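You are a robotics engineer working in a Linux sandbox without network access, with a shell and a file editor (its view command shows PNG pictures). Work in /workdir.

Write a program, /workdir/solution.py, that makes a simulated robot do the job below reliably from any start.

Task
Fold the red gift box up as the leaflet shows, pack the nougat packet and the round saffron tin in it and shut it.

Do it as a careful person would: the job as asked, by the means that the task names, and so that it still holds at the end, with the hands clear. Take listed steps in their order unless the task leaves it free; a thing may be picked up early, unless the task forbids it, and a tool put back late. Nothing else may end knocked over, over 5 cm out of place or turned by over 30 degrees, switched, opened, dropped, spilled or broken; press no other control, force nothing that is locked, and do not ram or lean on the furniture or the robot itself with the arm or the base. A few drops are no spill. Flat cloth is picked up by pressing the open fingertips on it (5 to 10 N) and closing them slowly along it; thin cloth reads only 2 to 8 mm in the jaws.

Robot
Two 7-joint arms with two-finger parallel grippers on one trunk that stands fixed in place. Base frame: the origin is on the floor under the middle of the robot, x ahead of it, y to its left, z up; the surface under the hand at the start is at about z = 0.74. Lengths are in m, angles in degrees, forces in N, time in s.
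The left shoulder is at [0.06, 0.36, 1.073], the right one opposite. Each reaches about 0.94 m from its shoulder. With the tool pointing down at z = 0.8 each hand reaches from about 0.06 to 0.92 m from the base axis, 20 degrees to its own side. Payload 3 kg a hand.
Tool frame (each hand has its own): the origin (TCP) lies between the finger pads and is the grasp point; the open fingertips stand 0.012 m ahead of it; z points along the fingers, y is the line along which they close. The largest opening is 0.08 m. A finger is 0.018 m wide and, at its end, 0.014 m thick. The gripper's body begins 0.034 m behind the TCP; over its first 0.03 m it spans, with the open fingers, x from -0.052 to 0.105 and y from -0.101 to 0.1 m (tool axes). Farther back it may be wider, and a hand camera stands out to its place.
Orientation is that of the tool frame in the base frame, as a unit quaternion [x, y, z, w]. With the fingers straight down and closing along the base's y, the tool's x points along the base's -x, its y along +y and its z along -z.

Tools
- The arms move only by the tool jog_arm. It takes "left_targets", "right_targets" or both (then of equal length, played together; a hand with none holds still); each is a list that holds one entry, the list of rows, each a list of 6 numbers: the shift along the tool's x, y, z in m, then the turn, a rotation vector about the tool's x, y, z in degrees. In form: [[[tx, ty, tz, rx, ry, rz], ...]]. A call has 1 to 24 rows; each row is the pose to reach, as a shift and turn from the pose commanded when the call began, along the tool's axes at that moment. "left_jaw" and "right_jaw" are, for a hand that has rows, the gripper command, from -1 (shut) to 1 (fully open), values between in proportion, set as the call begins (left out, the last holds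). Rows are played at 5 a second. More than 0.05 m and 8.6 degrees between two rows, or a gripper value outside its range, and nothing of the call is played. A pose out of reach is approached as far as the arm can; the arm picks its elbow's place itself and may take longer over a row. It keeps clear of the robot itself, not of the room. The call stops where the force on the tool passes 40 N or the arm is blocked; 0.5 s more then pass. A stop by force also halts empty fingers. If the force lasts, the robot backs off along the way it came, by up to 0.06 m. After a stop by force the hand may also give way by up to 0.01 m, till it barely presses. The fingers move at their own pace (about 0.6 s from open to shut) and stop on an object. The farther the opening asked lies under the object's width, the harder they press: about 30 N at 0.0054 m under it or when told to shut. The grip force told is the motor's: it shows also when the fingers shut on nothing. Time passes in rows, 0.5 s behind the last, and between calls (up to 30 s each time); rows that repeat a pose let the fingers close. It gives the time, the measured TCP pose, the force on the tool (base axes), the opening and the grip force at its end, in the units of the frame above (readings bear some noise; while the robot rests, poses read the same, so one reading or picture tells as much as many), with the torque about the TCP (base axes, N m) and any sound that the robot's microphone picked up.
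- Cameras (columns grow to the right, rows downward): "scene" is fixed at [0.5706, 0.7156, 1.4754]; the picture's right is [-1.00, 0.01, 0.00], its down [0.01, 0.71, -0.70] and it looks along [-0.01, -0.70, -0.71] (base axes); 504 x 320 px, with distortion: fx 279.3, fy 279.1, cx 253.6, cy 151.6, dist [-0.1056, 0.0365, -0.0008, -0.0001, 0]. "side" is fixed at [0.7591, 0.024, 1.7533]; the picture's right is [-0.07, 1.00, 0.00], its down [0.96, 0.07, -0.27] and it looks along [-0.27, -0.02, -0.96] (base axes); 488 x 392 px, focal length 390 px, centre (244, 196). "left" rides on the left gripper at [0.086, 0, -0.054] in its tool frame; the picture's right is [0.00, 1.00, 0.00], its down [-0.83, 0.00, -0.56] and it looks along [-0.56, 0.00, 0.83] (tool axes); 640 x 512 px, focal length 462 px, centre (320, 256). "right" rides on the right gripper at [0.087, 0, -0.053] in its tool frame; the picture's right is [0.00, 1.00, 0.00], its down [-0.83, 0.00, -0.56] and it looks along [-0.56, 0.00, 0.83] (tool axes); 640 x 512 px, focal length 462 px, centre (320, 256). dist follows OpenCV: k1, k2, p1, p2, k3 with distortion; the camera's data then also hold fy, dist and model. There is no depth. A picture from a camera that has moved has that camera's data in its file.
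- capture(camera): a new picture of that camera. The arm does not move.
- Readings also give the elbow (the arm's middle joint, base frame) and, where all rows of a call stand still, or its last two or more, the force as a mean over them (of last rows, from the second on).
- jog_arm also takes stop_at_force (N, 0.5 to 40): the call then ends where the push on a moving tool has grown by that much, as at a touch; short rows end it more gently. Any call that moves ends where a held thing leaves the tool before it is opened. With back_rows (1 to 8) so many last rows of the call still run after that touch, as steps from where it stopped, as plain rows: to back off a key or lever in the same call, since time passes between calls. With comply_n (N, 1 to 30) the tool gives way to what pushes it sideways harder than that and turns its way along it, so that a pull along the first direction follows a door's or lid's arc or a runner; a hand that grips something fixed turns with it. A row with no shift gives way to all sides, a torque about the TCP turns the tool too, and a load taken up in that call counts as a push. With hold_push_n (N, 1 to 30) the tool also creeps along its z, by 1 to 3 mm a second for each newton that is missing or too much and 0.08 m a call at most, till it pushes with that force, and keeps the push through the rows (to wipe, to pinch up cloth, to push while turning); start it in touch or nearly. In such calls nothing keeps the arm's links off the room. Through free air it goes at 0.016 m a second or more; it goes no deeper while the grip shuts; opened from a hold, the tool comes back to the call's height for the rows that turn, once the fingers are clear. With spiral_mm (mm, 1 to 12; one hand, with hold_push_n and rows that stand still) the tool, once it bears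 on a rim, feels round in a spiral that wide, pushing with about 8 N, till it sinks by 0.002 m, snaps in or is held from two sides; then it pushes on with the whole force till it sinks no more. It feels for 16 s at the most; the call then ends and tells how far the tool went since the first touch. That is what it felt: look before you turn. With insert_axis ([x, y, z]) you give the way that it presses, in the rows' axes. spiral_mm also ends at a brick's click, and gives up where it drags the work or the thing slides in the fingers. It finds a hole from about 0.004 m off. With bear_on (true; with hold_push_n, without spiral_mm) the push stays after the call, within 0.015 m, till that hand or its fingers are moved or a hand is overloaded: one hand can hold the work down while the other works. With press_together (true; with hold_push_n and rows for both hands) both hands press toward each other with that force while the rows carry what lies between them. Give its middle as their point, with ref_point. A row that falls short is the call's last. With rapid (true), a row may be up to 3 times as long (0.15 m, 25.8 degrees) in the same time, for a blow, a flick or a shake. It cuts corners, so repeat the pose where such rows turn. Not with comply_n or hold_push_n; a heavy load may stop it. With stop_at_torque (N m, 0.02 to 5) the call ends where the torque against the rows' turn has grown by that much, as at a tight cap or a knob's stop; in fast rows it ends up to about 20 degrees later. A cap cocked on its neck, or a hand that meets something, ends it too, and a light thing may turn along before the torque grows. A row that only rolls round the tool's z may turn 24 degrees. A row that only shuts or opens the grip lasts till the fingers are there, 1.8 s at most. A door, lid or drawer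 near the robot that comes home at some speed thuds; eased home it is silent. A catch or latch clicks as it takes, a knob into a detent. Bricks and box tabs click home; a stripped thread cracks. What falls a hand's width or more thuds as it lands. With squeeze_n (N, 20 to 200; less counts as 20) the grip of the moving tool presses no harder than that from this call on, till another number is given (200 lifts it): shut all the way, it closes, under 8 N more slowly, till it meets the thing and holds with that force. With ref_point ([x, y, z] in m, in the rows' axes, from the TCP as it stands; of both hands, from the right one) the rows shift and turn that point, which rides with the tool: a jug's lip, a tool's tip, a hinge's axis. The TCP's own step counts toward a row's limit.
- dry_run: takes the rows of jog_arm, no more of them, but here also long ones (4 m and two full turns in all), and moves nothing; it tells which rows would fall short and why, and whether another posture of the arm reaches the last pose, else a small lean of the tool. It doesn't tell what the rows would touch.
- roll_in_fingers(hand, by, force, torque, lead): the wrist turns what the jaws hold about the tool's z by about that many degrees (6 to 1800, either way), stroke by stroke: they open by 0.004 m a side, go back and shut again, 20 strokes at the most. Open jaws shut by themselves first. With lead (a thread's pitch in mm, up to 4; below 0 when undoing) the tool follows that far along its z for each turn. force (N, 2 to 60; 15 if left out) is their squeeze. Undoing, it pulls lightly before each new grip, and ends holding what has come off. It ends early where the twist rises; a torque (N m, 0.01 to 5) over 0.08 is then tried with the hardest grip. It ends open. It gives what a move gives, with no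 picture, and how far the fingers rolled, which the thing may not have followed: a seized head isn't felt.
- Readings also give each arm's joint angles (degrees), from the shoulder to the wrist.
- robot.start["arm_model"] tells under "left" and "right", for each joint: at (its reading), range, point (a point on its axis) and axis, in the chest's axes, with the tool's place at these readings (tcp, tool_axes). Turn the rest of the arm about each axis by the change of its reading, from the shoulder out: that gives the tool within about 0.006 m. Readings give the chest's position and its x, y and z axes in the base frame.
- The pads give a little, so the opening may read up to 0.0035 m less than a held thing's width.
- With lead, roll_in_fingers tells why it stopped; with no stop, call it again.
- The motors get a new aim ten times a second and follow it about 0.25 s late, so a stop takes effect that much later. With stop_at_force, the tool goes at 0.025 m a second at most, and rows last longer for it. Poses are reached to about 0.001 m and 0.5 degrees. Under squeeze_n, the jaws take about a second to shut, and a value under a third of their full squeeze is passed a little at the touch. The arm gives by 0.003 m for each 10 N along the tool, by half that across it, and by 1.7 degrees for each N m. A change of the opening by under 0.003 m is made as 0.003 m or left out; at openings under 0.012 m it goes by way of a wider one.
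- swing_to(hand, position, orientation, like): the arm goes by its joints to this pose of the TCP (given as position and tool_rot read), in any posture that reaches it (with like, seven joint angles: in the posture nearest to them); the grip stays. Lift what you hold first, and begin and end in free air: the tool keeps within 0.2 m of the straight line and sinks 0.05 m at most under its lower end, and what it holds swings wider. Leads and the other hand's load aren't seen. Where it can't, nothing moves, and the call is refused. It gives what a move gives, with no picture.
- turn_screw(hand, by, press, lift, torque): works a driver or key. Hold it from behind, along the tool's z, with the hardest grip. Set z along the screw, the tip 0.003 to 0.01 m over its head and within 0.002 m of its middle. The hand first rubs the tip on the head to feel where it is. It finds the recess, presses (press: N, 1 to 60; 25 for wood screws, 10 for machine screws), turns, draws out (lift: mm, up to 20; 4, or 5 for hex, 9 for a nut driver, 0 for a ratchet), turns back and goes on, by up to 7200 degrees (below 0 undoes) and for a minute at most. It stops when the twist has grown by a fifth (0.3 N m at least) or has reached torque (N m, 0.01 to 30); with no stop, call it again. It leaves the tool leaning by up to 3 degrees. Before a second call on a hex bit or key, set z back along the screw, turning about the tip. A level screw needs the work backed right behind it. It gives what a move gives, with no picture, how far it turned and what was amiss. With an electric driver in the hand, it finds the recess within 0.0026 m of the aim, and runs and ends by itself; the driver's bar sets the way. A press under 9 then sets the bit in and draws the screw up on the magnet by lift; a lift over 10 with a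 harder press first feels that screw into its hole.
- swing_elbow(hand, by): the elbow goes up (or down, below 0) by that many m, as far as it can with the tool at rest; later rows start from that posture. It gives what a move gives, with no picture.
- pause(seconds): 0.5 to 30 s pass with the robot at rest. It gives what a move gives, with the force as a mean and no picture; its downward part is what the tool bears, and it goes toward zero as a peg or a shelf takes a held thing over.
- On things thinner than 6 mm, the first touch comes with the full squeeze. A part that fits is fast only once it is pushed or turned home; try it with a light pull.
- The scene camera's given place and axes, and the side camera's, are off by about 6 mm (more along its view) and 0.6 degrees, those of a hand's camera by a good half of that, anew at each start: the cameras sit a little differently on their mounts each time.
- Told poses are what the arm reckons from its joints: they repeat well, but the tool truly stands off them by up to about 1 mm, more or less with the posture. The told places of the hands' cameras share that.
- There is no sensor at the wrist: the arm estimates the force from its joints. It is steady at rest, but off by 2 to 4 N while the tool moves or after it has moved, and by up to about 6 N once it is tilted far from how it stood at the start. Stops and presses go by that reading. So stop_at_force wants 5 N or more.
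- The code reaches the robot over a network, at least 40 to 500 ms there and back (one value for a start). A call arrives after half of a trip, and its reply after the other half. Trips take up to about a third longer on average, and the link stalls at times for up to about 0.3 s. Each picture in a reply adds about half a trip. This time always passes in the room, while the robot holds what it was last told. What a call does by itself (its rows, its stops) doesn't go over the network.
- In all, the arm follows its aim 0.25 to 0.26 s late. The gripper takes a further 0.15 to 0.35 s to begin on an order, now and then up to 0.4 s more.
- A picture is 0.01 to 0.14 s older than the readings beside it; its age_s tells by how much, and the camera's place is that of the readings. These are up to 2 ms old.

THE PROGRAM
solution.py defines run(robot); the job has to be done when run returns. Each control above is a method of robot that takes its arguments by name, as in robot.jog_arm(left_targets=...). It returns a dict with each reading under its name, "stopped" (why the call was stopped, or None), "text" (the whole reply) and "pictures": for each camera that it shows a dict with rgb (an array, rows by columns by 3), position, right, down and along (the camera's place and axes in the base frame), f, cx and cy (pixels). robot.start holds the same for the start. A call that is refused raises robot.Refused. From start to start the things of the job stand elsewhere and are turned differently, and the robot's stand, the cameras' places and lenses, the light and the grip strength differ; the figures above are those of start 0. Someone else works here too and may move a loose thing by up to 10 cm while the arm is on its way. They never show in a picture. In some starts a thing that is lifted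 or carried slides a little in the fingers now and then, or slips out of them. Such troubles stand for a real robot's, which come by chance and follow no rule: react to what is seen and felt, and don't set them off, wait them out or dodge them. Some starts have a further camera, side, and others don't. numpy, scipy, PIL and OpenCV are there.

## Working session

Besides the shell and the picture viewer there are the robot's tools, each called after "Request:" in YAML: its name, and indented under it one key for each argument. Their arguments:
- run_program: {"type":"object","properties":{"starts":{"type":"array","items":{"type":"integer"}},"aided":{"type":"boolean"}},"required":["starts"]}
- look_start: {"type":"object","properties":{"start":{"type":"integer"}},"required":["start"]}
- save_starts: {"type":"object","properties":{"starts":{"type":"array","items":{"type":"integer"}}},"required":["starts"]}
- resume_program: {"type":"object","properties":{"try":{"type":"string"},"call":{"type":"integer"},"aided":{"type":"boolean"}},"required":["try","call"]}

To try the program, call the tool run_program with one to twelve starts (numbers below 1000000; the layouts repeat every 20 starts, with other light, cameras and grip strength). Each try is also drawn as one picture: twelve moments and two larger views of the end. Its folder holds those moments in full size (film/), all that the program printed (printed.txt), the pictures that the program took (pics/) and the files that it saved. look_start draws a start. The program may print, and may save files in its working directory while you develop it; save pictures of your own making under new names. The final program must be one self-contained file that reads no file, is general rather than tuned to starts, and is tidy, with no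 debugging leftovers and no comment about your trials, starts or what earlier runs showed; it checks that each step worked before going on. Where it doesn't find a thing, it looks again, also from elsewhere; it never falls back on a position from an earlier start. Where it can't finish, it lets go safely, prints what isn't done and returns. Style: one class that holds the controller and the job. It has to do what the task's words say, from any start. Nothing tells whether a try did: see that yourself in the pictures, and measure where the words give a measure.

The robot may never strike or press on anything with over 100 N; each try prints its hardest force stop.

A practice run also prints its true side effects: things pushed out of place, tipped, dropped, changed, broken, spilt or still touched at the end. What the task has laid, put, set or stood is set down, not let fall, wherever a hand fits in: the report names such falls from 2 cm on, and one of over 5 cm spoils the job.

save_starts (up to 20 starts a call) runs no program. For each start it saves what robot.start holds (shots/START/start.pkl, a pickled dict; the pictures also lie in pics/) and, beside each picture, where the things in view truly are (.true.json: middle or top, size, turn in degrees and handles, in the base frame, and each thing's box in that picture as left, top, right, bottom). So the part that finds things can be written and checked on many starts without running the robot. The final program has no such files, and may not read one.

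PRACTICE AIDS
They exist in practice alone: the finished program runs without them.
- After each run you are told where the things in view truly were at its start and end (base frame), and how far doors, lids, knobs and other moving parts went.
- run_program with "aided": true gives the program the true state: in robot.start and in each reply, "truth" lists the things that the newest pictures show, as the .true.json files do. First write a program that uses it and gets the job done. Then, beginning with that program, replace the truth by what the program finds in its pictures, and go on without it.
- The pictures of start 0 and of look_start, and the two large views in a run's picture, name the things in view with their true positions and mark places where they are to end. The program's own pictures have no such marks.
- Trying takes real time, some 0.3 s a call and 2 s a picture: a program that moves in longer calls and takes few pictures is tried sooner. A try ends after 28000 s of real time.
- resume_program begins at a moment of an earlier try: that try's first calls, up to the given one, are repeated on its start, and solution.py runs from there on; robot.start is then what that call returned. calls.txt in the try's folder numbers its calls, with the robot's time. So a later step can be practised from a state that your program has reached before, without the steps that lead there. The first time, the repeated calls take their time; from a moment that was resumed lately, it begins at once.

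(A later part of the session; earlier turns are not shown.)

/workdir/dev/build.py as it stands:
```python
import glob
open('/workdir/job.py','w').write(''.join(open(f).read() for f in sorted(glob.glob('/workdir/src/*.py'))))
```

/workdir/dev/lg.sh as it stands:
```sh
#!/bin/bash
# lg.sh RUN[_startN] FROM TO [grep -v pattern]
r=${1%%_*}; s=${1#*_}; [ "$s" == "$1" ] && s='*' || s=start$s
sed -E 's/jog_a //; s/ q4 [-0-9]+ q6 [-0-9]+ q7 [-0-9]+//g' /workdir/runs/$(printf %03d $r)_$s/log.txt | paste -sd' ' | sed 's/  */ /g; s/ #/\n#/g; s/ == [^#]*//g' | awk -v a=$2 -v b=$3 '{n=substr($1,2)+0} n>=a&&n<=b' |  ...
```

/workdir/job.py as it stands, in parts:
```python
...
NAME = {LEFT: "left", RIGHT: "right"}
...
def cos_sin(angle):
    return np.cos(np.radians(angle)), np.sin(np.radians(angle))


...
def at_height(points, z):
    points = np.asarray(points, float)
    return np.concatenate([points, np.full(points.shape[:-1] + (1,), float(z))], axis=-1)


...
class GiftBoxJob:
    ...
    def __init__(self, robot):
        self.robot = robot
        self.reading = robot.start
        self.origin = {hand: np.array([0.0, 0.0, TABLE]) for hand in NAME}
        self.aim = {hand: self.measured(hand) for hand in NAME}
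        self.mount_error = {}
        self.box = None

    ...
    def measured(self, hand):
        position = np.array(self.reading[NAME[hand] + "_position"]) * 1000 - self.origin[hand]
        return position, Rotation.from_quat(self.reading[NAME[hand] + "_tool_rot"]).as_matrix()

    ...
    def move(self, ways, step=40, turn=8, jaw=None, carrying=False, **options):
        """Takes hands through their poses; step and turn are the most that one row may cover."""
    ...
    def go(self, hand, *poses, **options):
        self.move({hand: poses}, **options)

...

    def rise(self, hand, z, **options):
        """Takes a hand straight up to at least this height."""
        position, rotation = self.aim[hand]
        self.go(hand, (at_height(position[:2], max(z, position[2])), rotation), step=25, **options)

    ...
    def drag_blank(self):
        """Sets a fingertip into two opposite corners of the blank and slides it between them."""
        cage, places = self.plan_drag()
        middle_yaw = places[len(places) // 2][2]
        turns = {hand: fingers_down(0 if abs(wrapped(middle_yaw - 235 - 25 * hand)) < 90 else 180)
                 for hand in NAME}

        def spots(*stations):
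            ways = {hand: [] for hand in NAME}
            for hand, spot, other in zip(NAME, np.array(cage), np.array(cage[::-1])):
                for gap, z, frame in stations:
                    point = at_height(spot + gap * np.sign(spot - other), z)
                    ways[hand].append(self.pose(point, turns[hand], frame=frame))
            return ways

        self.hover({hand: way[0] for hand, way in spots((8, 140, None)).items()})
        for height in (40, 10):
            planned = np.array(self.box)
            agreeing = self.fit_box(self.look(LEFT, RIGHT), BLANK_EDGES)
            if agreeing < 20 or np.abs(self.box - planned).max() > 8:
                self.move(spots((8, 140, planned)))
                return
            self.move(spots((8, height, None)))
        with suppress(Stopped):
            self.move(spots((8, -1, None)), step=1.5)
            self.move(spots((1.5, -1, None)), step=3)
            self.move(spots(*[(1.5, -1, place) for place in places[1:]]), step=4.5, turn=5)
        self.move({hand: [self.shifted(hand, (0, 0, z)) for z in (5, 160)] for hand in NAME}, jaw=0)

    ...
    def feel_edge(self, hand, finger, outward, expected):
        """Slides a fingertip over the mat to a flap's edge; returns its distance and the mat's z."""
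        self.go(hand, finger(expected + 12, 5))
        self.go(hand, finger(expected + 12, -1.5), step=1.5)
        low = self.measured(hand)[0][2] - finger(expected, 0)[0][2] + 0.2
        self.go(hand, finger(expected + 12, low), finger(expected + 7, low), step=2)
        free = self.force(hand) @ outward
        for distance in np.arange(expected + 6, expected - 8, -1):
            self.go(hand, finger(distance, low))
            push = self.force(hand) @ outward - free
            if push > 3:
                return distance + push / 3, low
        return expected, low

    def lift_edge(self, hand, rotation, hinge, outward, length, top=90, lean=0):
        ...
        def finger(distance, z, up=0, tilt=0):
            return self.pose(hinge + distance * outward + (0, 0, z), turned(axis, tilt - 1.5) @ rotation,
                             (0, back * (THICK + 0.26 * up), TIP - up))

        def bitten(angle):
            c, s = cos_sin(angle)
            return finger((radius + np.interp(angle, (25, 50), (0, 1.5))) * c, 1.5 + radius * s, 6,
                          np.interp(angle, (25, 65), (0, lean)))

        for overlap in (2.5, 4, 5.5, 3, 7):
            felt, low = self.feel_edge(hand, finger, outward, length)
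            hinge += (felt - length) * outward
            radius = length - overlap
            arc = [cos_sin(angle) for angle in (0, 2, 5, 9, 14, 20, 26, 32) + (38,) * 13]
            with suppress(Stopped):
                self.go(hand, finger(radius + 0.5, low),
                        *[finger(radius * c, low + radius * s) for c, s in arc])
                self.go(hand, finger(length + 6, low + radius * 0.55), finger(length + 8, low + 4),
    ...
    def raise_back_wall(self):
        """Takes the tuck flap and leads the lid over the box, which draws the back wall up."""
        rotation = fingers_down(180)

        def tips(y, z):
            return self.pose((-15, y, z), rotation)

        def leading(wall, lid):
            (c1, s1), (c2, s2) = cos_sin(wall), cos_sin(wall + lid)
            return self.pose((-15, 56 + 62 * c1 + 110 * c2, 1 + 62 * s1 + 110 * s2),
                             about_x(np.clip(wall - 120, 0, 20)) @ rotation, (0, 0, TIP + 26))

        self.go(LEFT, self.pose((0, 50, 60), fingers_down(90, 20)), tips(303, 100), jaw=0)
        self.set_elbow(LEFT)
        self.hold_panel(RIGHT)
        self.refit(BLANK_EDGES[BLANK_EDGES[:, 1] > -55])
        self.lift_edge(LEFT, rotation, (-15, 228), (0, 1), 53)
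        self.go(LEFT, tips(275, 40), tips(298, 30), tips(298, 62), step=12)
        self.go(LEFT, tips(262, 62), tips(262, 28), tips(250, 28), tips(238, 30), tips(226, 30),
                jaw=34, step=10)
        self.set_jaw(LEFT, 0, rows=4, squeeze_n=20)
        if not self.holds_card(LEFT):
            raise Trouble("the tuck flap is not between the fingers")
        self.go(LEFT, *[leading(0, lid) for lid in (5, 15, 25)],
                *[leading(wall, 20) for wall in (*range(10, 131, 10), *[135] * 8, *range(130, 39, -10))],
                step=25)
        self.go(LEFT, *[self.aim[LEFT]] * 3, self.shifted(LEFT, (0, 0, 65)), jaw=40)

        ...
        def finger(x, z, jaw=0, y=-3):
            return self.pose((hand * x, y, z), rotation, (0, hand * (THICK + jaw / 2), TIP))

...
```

Request:
run_program:
  starts: [16,4,1,11]
  aided: true

```text
start 16: the program ran to its end; ended at 316 s after 196 calls; force stops 1, the hardest at 46 N; side effects: none; picture: runs/091_start16/film.png
truly, at the start (base frame, m): red gift box middle [0.565, 0.16, 0.741], turned -143.0 degrees; nougat packet middle [0.543, -0.199, 0.759], turned 14.0 degrees; red gift box inside top [0.567, 0.157, 0.742], turned -143.0 degrees; round saffron tin middle [0.572, -0.292, 0.758], turned 26.0 degrees; gift board middle [0.557, -0.242, 0.744], turned 18.0 degrees; red gift box front wall middle [0.513, 0.229, 0.741], turned to 0.0 degrees (shut 90.0, open 0.0); red gift box left front ear middle [0.6, 0.293, 0.741], turned to -0.0 degrees (shut 90.0, open 0.0); red gift box right front ear middle [0.427, 0.163, 0.741], turned to -0.0 degrees (shut 90.0, open 0.0); red gift box left outer wall middle [0.658, 0.23, 0.741], turned to -0.0 degrees (shut 90.0, open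 0.0); red gift box right outer wall middle [0.471, 0.089, 0.741], turned to -0.0 degrees (shut 90.0, open 0.0); red gift box left wall top middle [0.685, 0.25, 0.741], turned to 0.0 degrees (shut 90.0, open 0.0); red gift box back wall middle [0.617, 0.09, 0.741], turned to -0.0 degrees (shut 90.0, open 0.0); red gift box right wall top middle [0.445, 0.069, 0.741], turned to 0.0 degrees (shut 90.0, open 0.0); red gift box right lid wing middle [0.589, -0.04, 0.741], turned to 0.0 degrees (shut 90.0, open 0.0); red gift box left inner wall middle [0.711, 0.27, 0.741], turned to 0.0 degrees (shut 90.0, open 0.0); red gift box left back ear middle [0.703, 0.157, 0.741], turned to 0.0 degrees (shut 90.0, open 0.0)
truly, at the end (base frame, m): red gift box middle [0.454, 0.224, 0.743], turned -32.0 degrees; nougat packet middle [0.543, -0.199, 0.759], turned 14.0 degrees; red gift box inside top [0.456, 0.227, 0.744], turned -32.0 degrees; round saffron tin middle [0.572, -0.292, 0.758], turned 26.0 degrees; red gift box tuck flap middle [0.55, 0.383, 0.872], turned to 72.3 degrees (shut 90.0, open 0.0); red gift box lid middle [0.531, 0.35, 0.814], turned to -7.9 degrees (shut 90.0, open 0.0); red gift box right lid wing middle [0.617, 0.298, 0.817], turned to 0.0 degrees (shut 90.0, open 0.0); red gift box left lid wing middle [0.446, 0.404, 0.813], turned to -0.0 degrees (shut 90.0, open 0.0); red gift box back wall middle [0.496, 0.291, 0.763], turned to 41.6 degrees (shut 90.0, open 0.0); red gift box right front ear middle [0.515, 0.117, 0.774], turned to -0.2 degrees (shut 90.0, open 0.0); red gift box right back ear middle [0.587, 0.233, 0.765], turned to 0.6 degrees (shut 90.0, open 0.0); red gift box right wall top middle [0.582, 0.144, 0.741], turned to -0.5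 degrees (shut 90.0, open 0.0); red gift box right inner wall middle [0.61, 0.127, 0.741], turned to 3.6 degrees (shut 90.0, open 0.0); red gift box right outer wall middle [0.554, 0.162, 0.743], turned to -4.3 degrees (shut 90.0, open 0.0); red gift box left back ear middle [0.404, 0.348, 0.76], turned to -0.8 degrees (shut 90.0, open 0.0); red gift box front wall middle [0.423, 0.174, 0.773], turned to 85.0 degrees (shut 90.0, open 0.0)
truly, parts that move: red gift box front wall turns from 90 (shut) to 0 (open) degrees: 0 at the start, 0 to 144.7 on the way, 85 at the end; red gift box left front ear turns from 90 (shut) to 0 (open) degrees: -0 at the start, -13.8 to 0.5 on the way, -0.2 at the end; red gift box right front ear turns from 90 (shut) to 0 (open) degrees: -0 at the start, -13.8 to 0.1 on the way, -0.2 at the end; red gift box left outer wall turns from 90 (shut) to 0 (open) degrees: -0 at the start, -0 to 0.2 on the way, 0 at the end; red gift box right outer wall turns from 90 (shut) to 0 (open) degrees: -0 at the start, -4.3 to 0.2 on the way, -4.3 at the end; red gift box left wall top turns from 90 (shut) to 0 (open) degrees: 0 at the start, 0 to 0 on the way, 0 at the end; red gift box back wall turns from 90 (shut) to 0 (open) degrees: -0 at the start, -0 to 116.2 on the way, 41.6 at the end; red gift box right wall top turns from 90 (shut) to 0 (open) degrees: 0 at the start, -0.6 to 1.1 on the way, -0.5 at the end
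STOP 191 ['crease_back_wall:746'] stopped in row 7 (left hand): the force on the tool passed its limit at 46 N (the readings
TROUBLE crease_back_wall stopped in row 7 (left hand): the force on the tool passed its limit at 46 N (the readings are from after the stop); the commanded pose is now the measured one
== 196 t316 end [+4 -26 +6 tilt1] F=85 B=42 lid=-8 tuck=72 Ro=-4 Ri=4

start 4: the program ran to its end; ended at 218 s after 120 calls; force stops 0; side effects: none; picture: runs/091_start4/film.png
truly, at the start (base frame, m): red gift box middle [0.469, 0.129, 0.741], turned -33.0 degrees; nougat packet middle [0.623, -0.387, 0.759], turned -169.0 degrees; red gift box inside top [0.471, 0.132, 0.742], turned -33.0 degrees; round saffron tin middle [0.598, -0.293, 0.758], turned -157.0 degrees; red gift box right back ear middle [0.606, 0.142, 0.741], turned to 0.0 degrees (shut 90.0, open 0.0); red gift box right lid wing middle [0.648, 0.22, 0.741], turned to 0.0 degrees (shut 90.0, open 0.0); red gift box back wall middle [0.516, 0.202, 0.741], turned to -0.0 degrees (shut 90.0, open 0.0); red gift box right outer wall middle [0.567, 0.065, 0.741], turned to -0.0 degrees (shut 90.0, open 0.0); red gift box right wall top middle [0.595, 0.047, 0.741], turned to 0.0 degrees (shut 90.0, open 0.0); red gift box lid middle [0.563, 0.274, 0.741], turned to 0.0 degrees (shut 90.0, open 0.0); red gift box right inner wall middle [0.623, 0.029, 0.741], turned to 0.0 degrees (shut 90.0, open 0.0); gift board middle [0.611, -0.343, 0.744], turned -165.0 degrees; red gift box tuck flap middle [0.608, 0.343, 0.741], turned to -0.0 degrees (shut 90.0, open 0.0); red gift box right front ear middle [0.514, -0.002, 0.741], turned to -0.0 degrees (shut 90.0, open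 0.0); red gift box left lid wing middle [0.479, 0.33, 0.741], turned to 0.0 degrees (shut 90.0, open 0.0); red gift box left back ear middle [0.425, 0.259, 0.741], turned to 0.0 degrees (shut 90.0, open 0.0)
truly, at the end (base frame, m): red gift box middle [0.458, 0.233, 0.741], turned -34.0 degrees; nougat packet middle [0.623, -0.387, 0.759], turned -169.0 degrees; red gift box inside top [0.46, 0.236, 0.742], turned -34.0 degrees; round saffron tin middle [0.598, -0.293, 0.758], turned -157.0 degrees; red gift box tuck flap middle [0.562, 0.39, 0.851], turned to 60.9 degrees (shut 90.0, open 0.0); red gift box right front ear middle [0.516, 0.124, 0.77], turned to -0.4 degrees (shut 90.0, open 0.0); red gift box lid middle [0.545, 0.364, 0.786], turned to 38.1 degrees (shut 90.0, open 0.0); red gift box right inner wall middle [0.61, 0.132, 0.741], turned to 0.3 degrees (shut 90.0, open 0.0); red gift box right wall top middle [0.583, 0.15, 0.741], turned to -0.3 degrees (shut 90.0, open 0.0); red gift box right outer wall middle [0.555, 0.168, 0.741], turned to 0.0 degrees (shut 90.0, open 0.0); red gift box left lid wing middle [0.461, 0.42, 0.787], turned to 0.0 degrees (shut 90.0, open 0.0); red gift box right lid wing middle [0.629, 0.309, 0.787], turned to 0.1 degrees (shut 90.0, open 0.0); red gift box right back ear middle [0.595, 0.244, 0.745], turned to 1.3 degrees (shut 90.0, open 0.0); red gift box front wall middle [0.425, 0.184, 0.772], turned to 85.0 degrees (shut 90.0, open 0.0); red gift box back wall middle [0.506, 0.305, 0.744], turned to 6.1 degrees (shut 90.0, open 0.0); red gift box left back ear middle [0.415, 0.364, 0.745], turned to 0.9 degrees (shut 90.0, open 0.0)
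truly, parts that move: red gift box right back ear turns from 90 (shut) to 0 (open) degrees: 0 at the start, -0.6 to 1.8 on the way, 1.3 at the end; red gift box right lid wing turns from 90 (shut) to 0 (open) degrees: 0 at the start, 0 to 0.1 on the way, 0.1 at the end; red gift box back wall turns from 90 (shut) to 0 (open) degrees: -0 at the start, -0.1 to 104.8 on the way, 6.1 at the end; red gift box right outer wall turns from 90 (shut) to 0 (open) degrees: -0 at the start, -0.4 to 0.2 on the way, 0 at the end; red gift box right wall top turns from 90 (shut) to 0 (open) degrees: 0 at the start, -0.4 to 0 on the way, -0.3 at the end; red gift box lid turns from 90 (shut) to 0 (open) degrees: 0 at the start, 0 to 90.4 on the way, 38.1 at the end; red gift box right inner wall turns from 90 (shut) to 0 (open) degrees: 0 at the start, 0 to 0.5 on the way, 0.3 at the end; red gift box tuck flap turns from 90 (shut) to 0 (open) degrees: -0 at the start, -40.8 to 95.4 on the way, 60.9 at the end
TROUBLE crease_back_wall the back wall does not stay up
== 120 t218 end [-1 -4 -0] F=85 B=6 lid=38 tuck=61

start 1: the program ran to its end; ended at 276 s after 168 calls; force stops 1, the hardest at 40 N; side effects: none; picture: runs/091_start1/film.png
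truly, at the start (base frame, m): red gift box middle [0.554, 0.267, 0.741], turned -104.0 degrees; nougat packet middle [0.62, -0.028, 0.759], turned 31.0 degrees; red gift box inside top [0.558, 0.266, 0.742], turned -104.0 degrees; round saffron tin middle [0.676, -0.107, 0.758], turned 43.0 degrees; red gift box left front ear middle [0.498, 0.393, 0.741], turned to -0.0 degrees (shut 90.0, open 0.0); red gift box front wall middle [0.47, 0.289, 0.741], turned to 0.0 degrees (shut 90.0, open 0.0); red gift box left outer wall middle [0.583, 0.381, 0.741], turned to -0.0 degrees (shut 90.0, open 0.0); red gift box left wall top middle [0.591, 0.413, 0.741], turned to 0.0 degrees (shut 90.0, open 0.0); red gift box left inner wall middle [0.599, 0.445, 0.741], turned to 0.0 degrees (shut 90.0, open 0.0); red gift box left back ear middle [0.663, 0.351, 0.741], turned to 0.0 degrees (shut 90.0, open 0.0); red gift box back wall middle [0.638, 0.246, 0.741], turned to -0.0 degrees (shut 90.0, open 0.0); red gift box right front ear middle [0.444, 0.184, 0.741], turned to -0.0 degrees (shut 90.0, open 0.0); red gift box right outer wall middle [0.525, 0.154, 0.741], turned to -0.0 degrees (shut 90.0, open 0.0); red gift box right inner wall middle [0.508, 0.09, 0.741], turned to 0.0 degrees (shut 90.0, open 0.0); gift board middle [0.646, -0.065, 0.744], turned 35.0 degrees; red gift box right wall top middle [0.516, 0.122, 0.741], turned to 0.0 degrees (shut 90.0, open 0.0)
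truly, at the end (base frame, m): red gift box middle [0.459, 0.228, 0.741], turned -35.0 degrees; nougat packet middle [0.62, -0.028, 0.759], turned 31.0 degrees; red gift box inside top [0.461, 0.232, 0.742], turned -35.0 degrees; round saffron tin middle [0.676, -0.107, 0.758], turned 43.0 degrees; red gift box tuck flap middle [0.57, 0.389, 0.857], turned to 77.3 degrees (shut 90.0, open 0.0); red gift box lid middle [0.546, 0.355, 0.804], turned to -9.1 degrees (shut 90.0, open 0.0); red gift box right lid wing middle [0.63, 0.299, 0.805], turned to 0.1 degrees (shut 90.0, open 0.0); red gift box left lid wing middle [0.464, 0.413, 0.805], turned to 0.6 degrees (shut 90.0, open 0.0); red gift box back wall middle [0.505, 0.295, 0.76], turned to 37.0 degrees (shut 90.0, open 0.0); red gift box right front ear middle [0.513, 0.117, 0.77], turned to -6.9 degrees (shut 90.0, open 0.0); red gift box right inner wall middle [0.61, 0.125, 0.741], turned to 0.2 degrees (shut 90.0, open 0.0); red gift box right wall top middle [0.583, 0.143, 0.741], turned to 0.1 degrees (shut 90.0, open 0.0); red gift box right back ear middle [0.593, 0.232, 0.759], turned to 0.1 degrees (shut 90.0, open 0.0); red gift box right outer wall middle [0.556, 0.162, 0.741], turned to -0.0 degrees (shut 90.0, open 0.0); red gift box left back ear middle [0.415, 0.355, 0.758], turned to -0.9 degrees (shut 90.0, open 0.0); red gift box front wall middle [0.426, 0.18, 0.772], turned to 86.0 degrees (shut 90.0, open 0.0)
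truly, parts that move: red gift box left front ear turns from 90 (shut) to 0 (open) degrees: -0 at the start, -19.4 to -0 on the way, -6.9 at the end; red gift box front wall turns from 90 (shut) to 0 (open) degrees: 0 at the start, 0 to 146.2 on the way, 86 at the end; red gift box left outer wall turns from 90 (shut) to 0 (open) degrees: -0 at the start, -0 to -0 on the way, 0 at the end; red gift box left wall top turns from 90 (shut) to 0 (open) degrees: 0 at the start, 0 to 0 on the way, 0 at the end; red gift box left inner wall turns from 90 (shut) to 0 (open) degrees: 0 at the start, 0 to 0 on the way, 0 at the end; red gift box left back ear turns from 90 (shut) to 0 (open) degrees: 0 at the start, -1.3 to 0.2 on the way, -0.9 at the end; red gift box back wall turns from 90 (shut) to 0 (open) degrees: -0 at the start, -0 to 116.3 on the way, 37 at the end; red gift box right front ear turns from 90 (shut) to 0 (open) degrees: -0 at the start, -19.4 to -0 on the way, -6.9 at the end
STOP 163 ['crease_back_wall:746'] stopped in row 4 (right hand): the force on the tool passed its limit at 40 N (the reading
TROUBLE crease_back_wall stopped in row 4 (right hand): the force on the tool passed its limit at 40 N (the readings are from after the stop); the commanded pose is now the measured one
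== 168 t276 end [+7 -19 +3] F=86 B=37 lid=-9 tuck=77 LFe=-7 RFe=-7

start 11: the program ran to its end; ended at 339 s after 258 calls; force stops 9, the hardest at 40 N; side effects: none; picture: runs/091_start11/film.png
truly, at the start (base frame, m): red gift box middle [0.454, 0.089, 0.741], turned -99.0 degrees; nougat packet middle [0.375, -0.197, 0.759], turned 15.0 degrees; red gift box inside top [0.458, 0.089, 0.742], turned -99.0 degrees; round saffron tin middle [0.407, -0.289, 0.758], turned 27.0 degrees; red gift box left lid wing middle [0.642, 0.162, 0.741], turned to 0.0 degrees (shut 90.0, open 0.0); red gift box left back ear middle [0.555, 0.183, 0.741], turned to 0.0 degrees (shut 90.0, open 0.0); red gift box lid middle [0.625, 0.063, 0.741], turned to 0.0 degrees (shut 90.0, open 0.0); red gift box back wall middle [0.54, 0.076, 0.741], turned to -0.0 degrees (shut 90.0, open 0.0); red gift box tuck flap middle [0.707, 0.05, 0.741], turned to -0.0 degrees (shut 90.0, open 0.0); red gift box left outer wall middle [0.472, 0.205, 0.741], turned to -0.0 degrees (shut 90.0, open 0.0); red gift box left wall top middle [0.477, 0.238, 0.741], turned to 0.0 degrees (shut 90.0, open 0.0); red gift box right lid wing middle [0.611, -0.037, 0.741], turned to 0.0 degrees (shut 90.0, open 0.0); red gift box right back ear middle [0.522, -0.031, 0.741], turned to 0.0 degrees (shut 90.0, open 0.0); red gift box left inner wall middle [0.482, 0.27, 0.741], turned to 0.0 degrees (shut 90.0, open 0.0); gift box leaflet middle [0.886, 0.037, 0.873], turned -77.0 degrees; gift board middle [0.39, -0.24, 0.744], turned 19.0 degrees
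truly, at the end (base frame, m): red gift box middle [0.449, 0.099, 0.741], turned -96.0 degrees; nougat packet middle [0.375, -0.197, 0.759], turned 15.0 degrees; red gift box inside top [0.453, 0.098, 0.742], turned -96.0 degrees; round saffron tin middle [0.407, -0.289, 0.758], turned 27.0 degrees; red gift box right front ear middle [0.354, 0.0, 0.741], turned to 0.0 degrees (shut 90.0, open 0.0); red gift box left back ear middle [0.545, 0.198, 0.741], turned to 0.0 degrees (shut 90.0, open 0.0); red gift box right wall top middle [0.434, -0.051, 0.741], turned to -0.0 degrees (shut 90.0, open 0.0); red gift box left wall top middle [0.465, 0.248, 0.741], turned to 0.0 degrees (shut 90.0, open 0.0); red gift box right inner wall middle [0.431, -0.083, 0.741], turned to -0.0 degrees (shut 90.0, open 0.0); red gift box right outer wall middle [0.438, -0.018, 0.741], turned to 0.0 degrees (shut 90.0, open 0.0); red gift box left inner wall middle [0.468, 0.281, 0.741], turned to 0.0 degrees (shut 90.0, open 0.0); red gift box left outer wall middle [0.461, 0.215, 0.741], turned to -0.0 degrees (shut 90.0, open 0.0); red gift box left lid wing middle [0.633, 0.181, 0.741], turned to 0.0 degrees (shut 90.0, open 0.0); red gift box front wall middle [0.363, 0.107, 0.741], turned to -0.0 degrees (shut 90.0, open 0.0); red gift box back wall middle [0.536, 0.09, 0.741], turned to -0.0 degrees (shut 90.0, open 0.0); red gift box right back ear middle [0.523, -0.018, 0.741], turned to 0.0 degrees (shut 90.0, open 0.0)
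truly, parts that move: red gift box left lid wing turns from 90 (shut) to 0 (open) degrees: 0 at the start, 0 to 0 on the way, 0 at the end; red gift box left back ear turns from 90 (shut) to 0 (open) degrees: 0 at the start, 0 to 0 on the way, 0 at the end; red gift box lid turns from 90 (shut) to 0 (open) degrees: 0 at the start, 0 to 0 on the way, 0 at the end; red gift box back wall turns from 90 (shut) to 0 (open) degrees: -0 at the start, -0 to -0 on the way, -0 at the end; red gift box tuck flap turns from 90 (shut) to 0 (open) degrees: -0 at the start, -0 to -0 on the way, -0 at the end; red gift box left outer wall turns from 90 (shut) to 0 (open) degrees: -0 at the start, -0 to -0 on the way, -0 at the end; red gift box left wall top turns from 90 (shut) to 0 (open) degrees: 0 at the start, 0 to 0 on the way, 0 at the end; red gift box right lid wing turns from 90 (shut) to 0 (open) degrees: 0 at the start, 0 to 0 on the way, 0 at the end
STOP 27 ['drag_blank:528', 'fetch_blank:564'] stopped in row 3 (right hand): the force on the tool passed its limit at 40 N (the reading
STOP 55 ['drag_blank:528', 'fetch_blank:564'] stopped in row 4 (right hand): the force on the tool passed its limit at 40 N (the reading
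STOP 82 ['drag_blank:527', 'fetch_blank:564'] stopped in row 8 (right hand): the force on the tool passed its limit at 40 N (the reading
STOP 110 ['drag_blank:528', 'fetch_blank:564'] stopped in row 4 (right hand): the force on the tool passed its limit at 40 N (the reading
STOP 139 ['drag_blank:529', 'fetch_blank:564'] stopped in row 4 (right hand): the force on the tool passed its limit at 40 N (the reading
STOP 168 ['drag_blank:529', 'fetch_blank:564'] stopped in row 6 (right hand): the force on the tool passed its limit at 40 N (the reading
STOP 196 ['drag_blank:528', 'fetch_blank:564'] stopped in row 4 (right hand): the force on the tool passed its limit at 40 N (the reading
STOP 225 ['drag_blank:529', 'fetch_blank:564'] stopped in row 4 (right hand): the force on the tool passed its limit at 40 N (the reading
STOP 253 ['drag_blank:528', 'fetch_blank:564'] stopped in row 3 (right hand): the force on the tool passed its limit at 40 N (the reading
TROUBLE fetch_blank the flat box does not come to where both hands reach it
== 258 t339 end [+0 +0 +0]
```

```bash
cd /workdir; grep -A1 -E "^#(2[3-7]|5[3-5]|13[6-9]) jog" runs/091_start11/log.txt | grep -v -e '^--' -e '>>' -e pause | cut -c1-170; for s in 4 16 1; do echo "--- $s"; W=150 dev/lg.sh 91_$s 0 300 'pause|left$|drag|hover|survey|locate|feel_edge:[0-9]+ [^f]*$|press|hold_' | grep -E "raise_back|felt|shows|refit" | sed 's/F=8[56] //'; done
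```

```text
#25 jog_a drag_blank:525 | l p[-152   79   21] F[ 1 -2  1] w0 q4 132 q6 19 q7 99 | r p[152 -78  22] F[ 0 -1  0] w0 q4 148 q6 10 q7 -19
      [+0 +1 +1] 
#26 jog_a drag_blank:527 | l p[-152   79   12] F[-1 -3  3] w0 q4 132 q6 18 q7 100 | r p[152 -79  12] F[-1 -1  3] w0 q4 148 q6 8 q7 -18
#27 jog_a drag_blank:528 | l p[-150   76   12] F[-2 -2  2] w0 q4 132 q6 17 q7 100 | r p[150 -76  12] F[ 1 -2 -2] w0 q4 147 q6 9 q7 -18
#53 jog_a drag_blank:525 | l p[-153   80   23] F[-1  1 -1] w0 q4 132 q6 19 q7 105 | r p[152 -79  22] F[0 1 0] w0 q4 149 q6 10 q7 -23
#54 jog_a drag_blank:527 | l p[-152   80   12] F[-1 -1  2] w0 q4 132 q6 17 q7 102 | r p[151 -79  12] F[ 0 -1  2] w0 q4 148 q6 8 q7 -22
#55 jog_a drag_blank:528 | l p[-148   75   12] F[ 0  1 -1] w0 q4 132 q6 17 q7 103 | r p[148 -76  12] F[ 1 -1  0] w0 q4 147 q6 9 q7 -22
#136 jog_a drag_blank:525 | l p[-153   80   22] F[-1  0  1] w0 q4 132 q6 19 q7 104 | r p[151 -80  22] F[-1  0 -1] w0 q4 149 q6 9 q7 -34
      [+0 +1 +1] 
#137 jog_a drag_blank:527 | l p[-152   80   12] F[ 1 -1  3] w0 q4 132 q6 17 q7 102 | r p[152 -80  12] F[ 1 -1  3] w0 q4 148 q6 8 q7 -34
#138 jog_a drag_blank:528 | l p[-147   74   12] F[-3  2  2] w0 q4 133 q6 17 q7 103 | r p[146 -73  12] F[ 2 -3  2] w0 q4 147 q6 9 q7 -34
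#139 jog_a drag_blank:529 | l p[-152   68   12] F[ 0 -2  2] w0 q4 134 q6 16 q7 104 | r p[142 -70  12] F[1 0 2] w0 q4 146 q6 9 q7 -35
--- 4
#66 feel_edge:647 r p[28 -128 12] F[2 -6 1] w0 felt -2.1 low -0.5 [+0 +1 +0]
#72 captu bare:422 right shows card 0.00 mat 0.71 edge 0.29
#76 fold_front_wall:706 r p[27 -105 121] F[1 0 1] w0 [+0 +1 +0] F=85#77 raise_back_wall:721 l p[-15 303 112] F[1 1 -2] w0 [-0 +2 +0] F=85
#84 captu refit:411 right fit 55 [460.9 236. -33.5] [-2 -2 -0] F=8
#97 feel_edge:647 l p[-16 292 13] F[0 7 0] w0 felt -1.9 low 0.2 [-1 -2 -0] F=8
#103 captu bare:422 left shows card 0.00 mat 0.93 edge 0.14
#104 raise_back_wall:726 l p[-15 298 73] F[1 3 -3] w0 [-0 -3 -0] tuck=44
#105 raise_back_wall:727 l p[-15 226 41] F[2 4 -2] w34 [-0 -3 -0] tuck=64
#106 raise_back_wall:729 l p[-14 224 42] F[3 -2 -2] w2 [-1 -2 -0] tuck=87
#107 raise_back_wall:732 l p[-16 -36 182] F[-1 2 3] w2 [-1 -2 -0] B=105 lid=26 tuck=-41
#108 raise_back_wall:732 l p[-15 62 208] F[0 1 1] w2 [-1 -2 -0] B=72 lid=22 tuck=-5
#109 raise_back_wall:732 l p[-15 158 174] F[1 1 -1] w2 [-1 -2 -0] B=43 lid=13 tuck=33
#110 raise_back_wall:735 l p[-15 158 239] F[0 2 -4] w40 [-0 -1 -0] B=46 lid=12 tuck=5#111 crease_back_wall:744 l p[10 104 56] F[2 9 -1] w29 [-1 -
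#116 captu bare:422 left shows card 0.83 mat 0.13 edge 0.28 TROUBLE crease_back_wall the back wall does not stay up
--- 16
#120 feel_edge:647 r p[27 -133 12] F[0 -4 6] w0 felt +4.1 low 0.2 [-1 -0 -0]
#126 captu bare:422 right shows card 0.68 mat 0.04 edge 0.29
#144 feel_edge:647 r p[27 -129 13] F[0 -8 2] w0 felt -5.1 low 0.5 [-1 -0 -0]
#150 captu bare:422 right shows card 0.00 mat 0.77 edge 0.29
#154 fold_front_wall:706 r p[27 -105 121] F[1 0 -1] w0 [-0 +2 +1] F=86#155 raise_back_wall:721 l p[-16 303 112] F[2 -1 1] w0
#162 captu refit:411 right fit 61 [466.9 247.3 -38.2] [-3 -4 +0] F=8
#176 feel_edge:647 l p[-16 292 15] F[-1 4 -2] w0 felt -2.7 low 2.3 [-3 -4 +0] F=8
#182 captu bare:422 left shows card 0.00 mat 0.93 edge 0.14
#183 raise_back_wall:726 l p[-15 298 74] F[1 0 -1] w0 [-2 -5 +0] tuck=44
#184 raise_back_wall:727 l p[-15 226 42] F[-1 2 0] w34 [-2 -5 +0] tuck=59
#185 raise_back_wall:729 l p[-14 224 43] F[2 -1 1] w2 [-3 -3 +0] lid=3 tuck=86
#186 raise_back_wall:732 l p[-15 -36 183] F[2 0 2] w2 [-3 -3 +0] B=116 lid=7 tuck=-33
#187 raise_back_wall:732 l p[-16 63 208] F[0 1 1] w2 [-3 -1 -1] B=85 lid=3
#188 raise_back_wall:732 l p[-15 159 174] F[1 -2 2] w2 [-3 -1 -1] B=51 tuck=36 Ro=-3
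#189 raise_back_wall:735 l p[-15 159 239] F[0 2 0] w40 [-3 -1 -1] B=55 tuck=5#190 crease_back_wall:744 l p[10 107 58] F[-2 9 4] w30 [-2 -5 +0] F=
--- 1
#96 feel_edge:647 r p[27 -129 13] F[1 -4 5] w0 felt -0.5 low 0.5 [+0 -0 -0]
#102 captu bare:422 right shows card 0.00 mat 0.77 edge 0.29
#106 fold_front_wall:706 r p[26 -105 122] F[1 1 0] w0 [+1 +0 -0] F=87 LFe=-7 RFe=-7#107 raise_back_wall:721 l p[-15 303 112] F[-2 0 -1] w0
#115 captu refit:411 right fit 64 [466. 247.3 -38.5] [-0 -3 -1] F=8
#127 feel_edge:647 l p[-15 293 13] F[0 4 0] w0 felt -0.8 low 0.5 [-0 -3 -1] F=8
#133 captu bare:422 left shows card 0.93 mat 0.00 edge 0.14
#148 feel_edge:647 l p[-15 291 13] F[-2 4 1] w0 felt -2.9 low 0.5 [+1 -5 +0] F=8
#154 captu bare:422 left shows card 0.00 mat 0.94 edge 0.14
#155 raise_back_wall:726 l p[-15 298 73] F[0 0 0] w0 [+1 -6 +0] F=87 tuck=44 LFe=-7 RFe=-7
#156 raise_back_wall:727 l p[-15 226 41] F[0 3 -1] w34 [+2 -5 +0] F=87 tuck=59 LFe=-7 RFe=-7
#157 raise_back_wall:729 l p[-14 224 42] F[2 -2 0] w2 [+1 -2 +0] lid=3 tuck=86 LFe=-7 RFe=-7
#158 raise_back_wall:732 l p[-14 -37 182] F[3 -2 4] w2 [+1 -2 +0] B=116 lid=8 tuck=-34 LFe=-7 RFe=-7
#159 raise_back_wall:732 l p[-15 62 207] F[0 -2 2] w2 [+1 -1 -1 tilt1] B=85 lid=3 LFe=-7 RFe=-7
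#160 raise_back_wall:732 l p[-15 158 174] F[1 -2 -1] w2 [+1 -1 -1 tilt1] B=51 tuck=36 LFe=-7 RFe=-7 Ro=-5
#161 raise_back_wall:735 l p[-16 158 239] F[0 -1 -2] w40 [+1 -1 -1] B=55 tuck=5 LFe=-7 RFe=-7#162 crease_back_wall:744 l p[9 105 57] F[-4 8 5] w3
```

```bash
cd /workdir; python - <<'E'
def sub(f,a,b):
    s=open(f).read(); assert s.count(a)==1,(f,a,s.count(a)); open(f,'w').write(s.replace(a,b))
sub('src/f_walls.py','*range(130, 39, -10))','*range(130, 69, -10))')
sub('src/f_walls.py','''56 + 62 * c1 + 110 * c2, 1 + 62 * s1 + 110 * s2),''','''56 + 62 * c1 + taut * c2, 1 + 62 * s1 + taut * s2),''')
sub('src/f_walls.py','''cos_sin(wall), cos_sin(wall + lid)
''','''cos_sin(wall), cos_sin(wall + lid)
            taut = np.interp(wall, (0, 40), (110, 112.5))
''')
sub('src/f_walls.py','(2.5, 4, 5.5, 3, 7)','(3.5, 5, 2.5, 6.5, 4)')
sub('src/f_walls.py','if push > 3:','if push > 4.5:')
sub('src/f_walls.py','''        self.go(hand, finger(expected + 12, -1.5), step=1.5)
        low = self.measured(hand)[0][2] - finger(expected, 0)[0][2] + 0.2
''','''        low = self.feel_mat(hand, finger(expected + 12, 0))
''')
sub('src/b_move.py','''    def rise(self''','''    def feel_mat(self, hand, pose):
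        """Touches the mat from just above a pose on it; returns how far above that pose it is free."""
        with suppress(Stopped):
            self.go(hand, (pose[0] - (0, 0, 1.5), pose[1]), step=1.2)
        return self.measured(hand)[0][2] - pose[0][2] + 0.3

    def rise(self''')
sub('src/d_fetch.py','''at_height(spot + gap * np.sign(spot - other), z)''','''at_height(spot + gap * np.sign(spot - other), z + low[hand])''')
sub('src/d_fetch.py','''                 for hand in NAME}

        def spots''','''                 for hand in NAME}
        low = dict.fromkeys(NAME, 0.0)

        def spots''')
sub('src/d_fetch.py','''        for height in (40, 10):''','''        for height in (40, 6):''')
sub('src/d_fetch.py','''            self.move(spots((8, -1, None)), step=1.5)
            self.move(spots((1.5, -1, None)), step=3)
            self.move(spots(*[(1.5, -1, place) for place in places[1:]]), step=4.5, turn=5)
''','''            for first in range(0, len(places), 9):
                for hand, (pose,) in spots((1 if first else 8, 0, None)).items():
                    low[hand] += self.feel_mat(hand, pose)
                self.move(spots((1 if first else 8, 0, None)))
                self.move(spots(*[(1, 0, place) for place in places[first:first + 9]]), step=4.5, turn=5)
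                self.box = tuple(places[first:first + 9][-1])
''')
E
python dev/build.py; sed -n '/def drag_blank/,/def survey/p' job.py
```

```text
    def drag_blank(self):
        """Sets a fingertip into two opposite corners of the blank and slides it between them."""
        cage, places = self.plan_drag()
        middle_yaw = places[len(places) // 2][2]
        turns = {hand: fingers_down(0 if abs(wrapped(middle_yaw - 235 - 25 * hand)) < 90 else 180)
                 for hand in NAME}
        low = dict.fromkeys(NAME, 0.0)

        def spots(*stations):
            ways = {hand: [] for hand in NAME}
            for hand, spot, other in zip(NAME, np.array(cage), np.array(cage[::-1])):
                for gap, z, frame in stations:
                    point = at_height(spot + gap * np.sign(spot - other), z + low[hand])
                    ways[hand].append(self.pose(point, turns[hand], frame=frame))
            return ways

        self.hover({hand: way[0] for hand, way in spots((8, 140, None)).items()})
        for height in (40, 6):
            planned = np.array(self.box)
            agreeing = self.fit_box(self.look(LEFT, RIGHT), BLANK_EDGES)
            if agreeing < 20 or np.abs(self.box - planned).max() > 8:
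                self.move(spots((8, 140, planned)))
                return
            self.move(spots((8, height, None)))
        with suppress(Stopped):
            for first in range(0, len(places), 9):
                for hand, (pose,) in spots((1 if first else 8, 0, None)).items():
                    low[hand] += self.feel_mat(hand, pose)
                self.move(spots((1 if first else 8, 0, None)))
                self.move(spots(*[(1, 0, place) for place in places[first:first + 9]]), step=4.5, turn=5)
                self.box = tuple(places[first:first + 9][-1])
        self.move({hand: [self.shifted(hand, (0, 0, z)) for z in (5, 160)] for hand in NAME}, jaw=0)

    def survey_blank(self):
```

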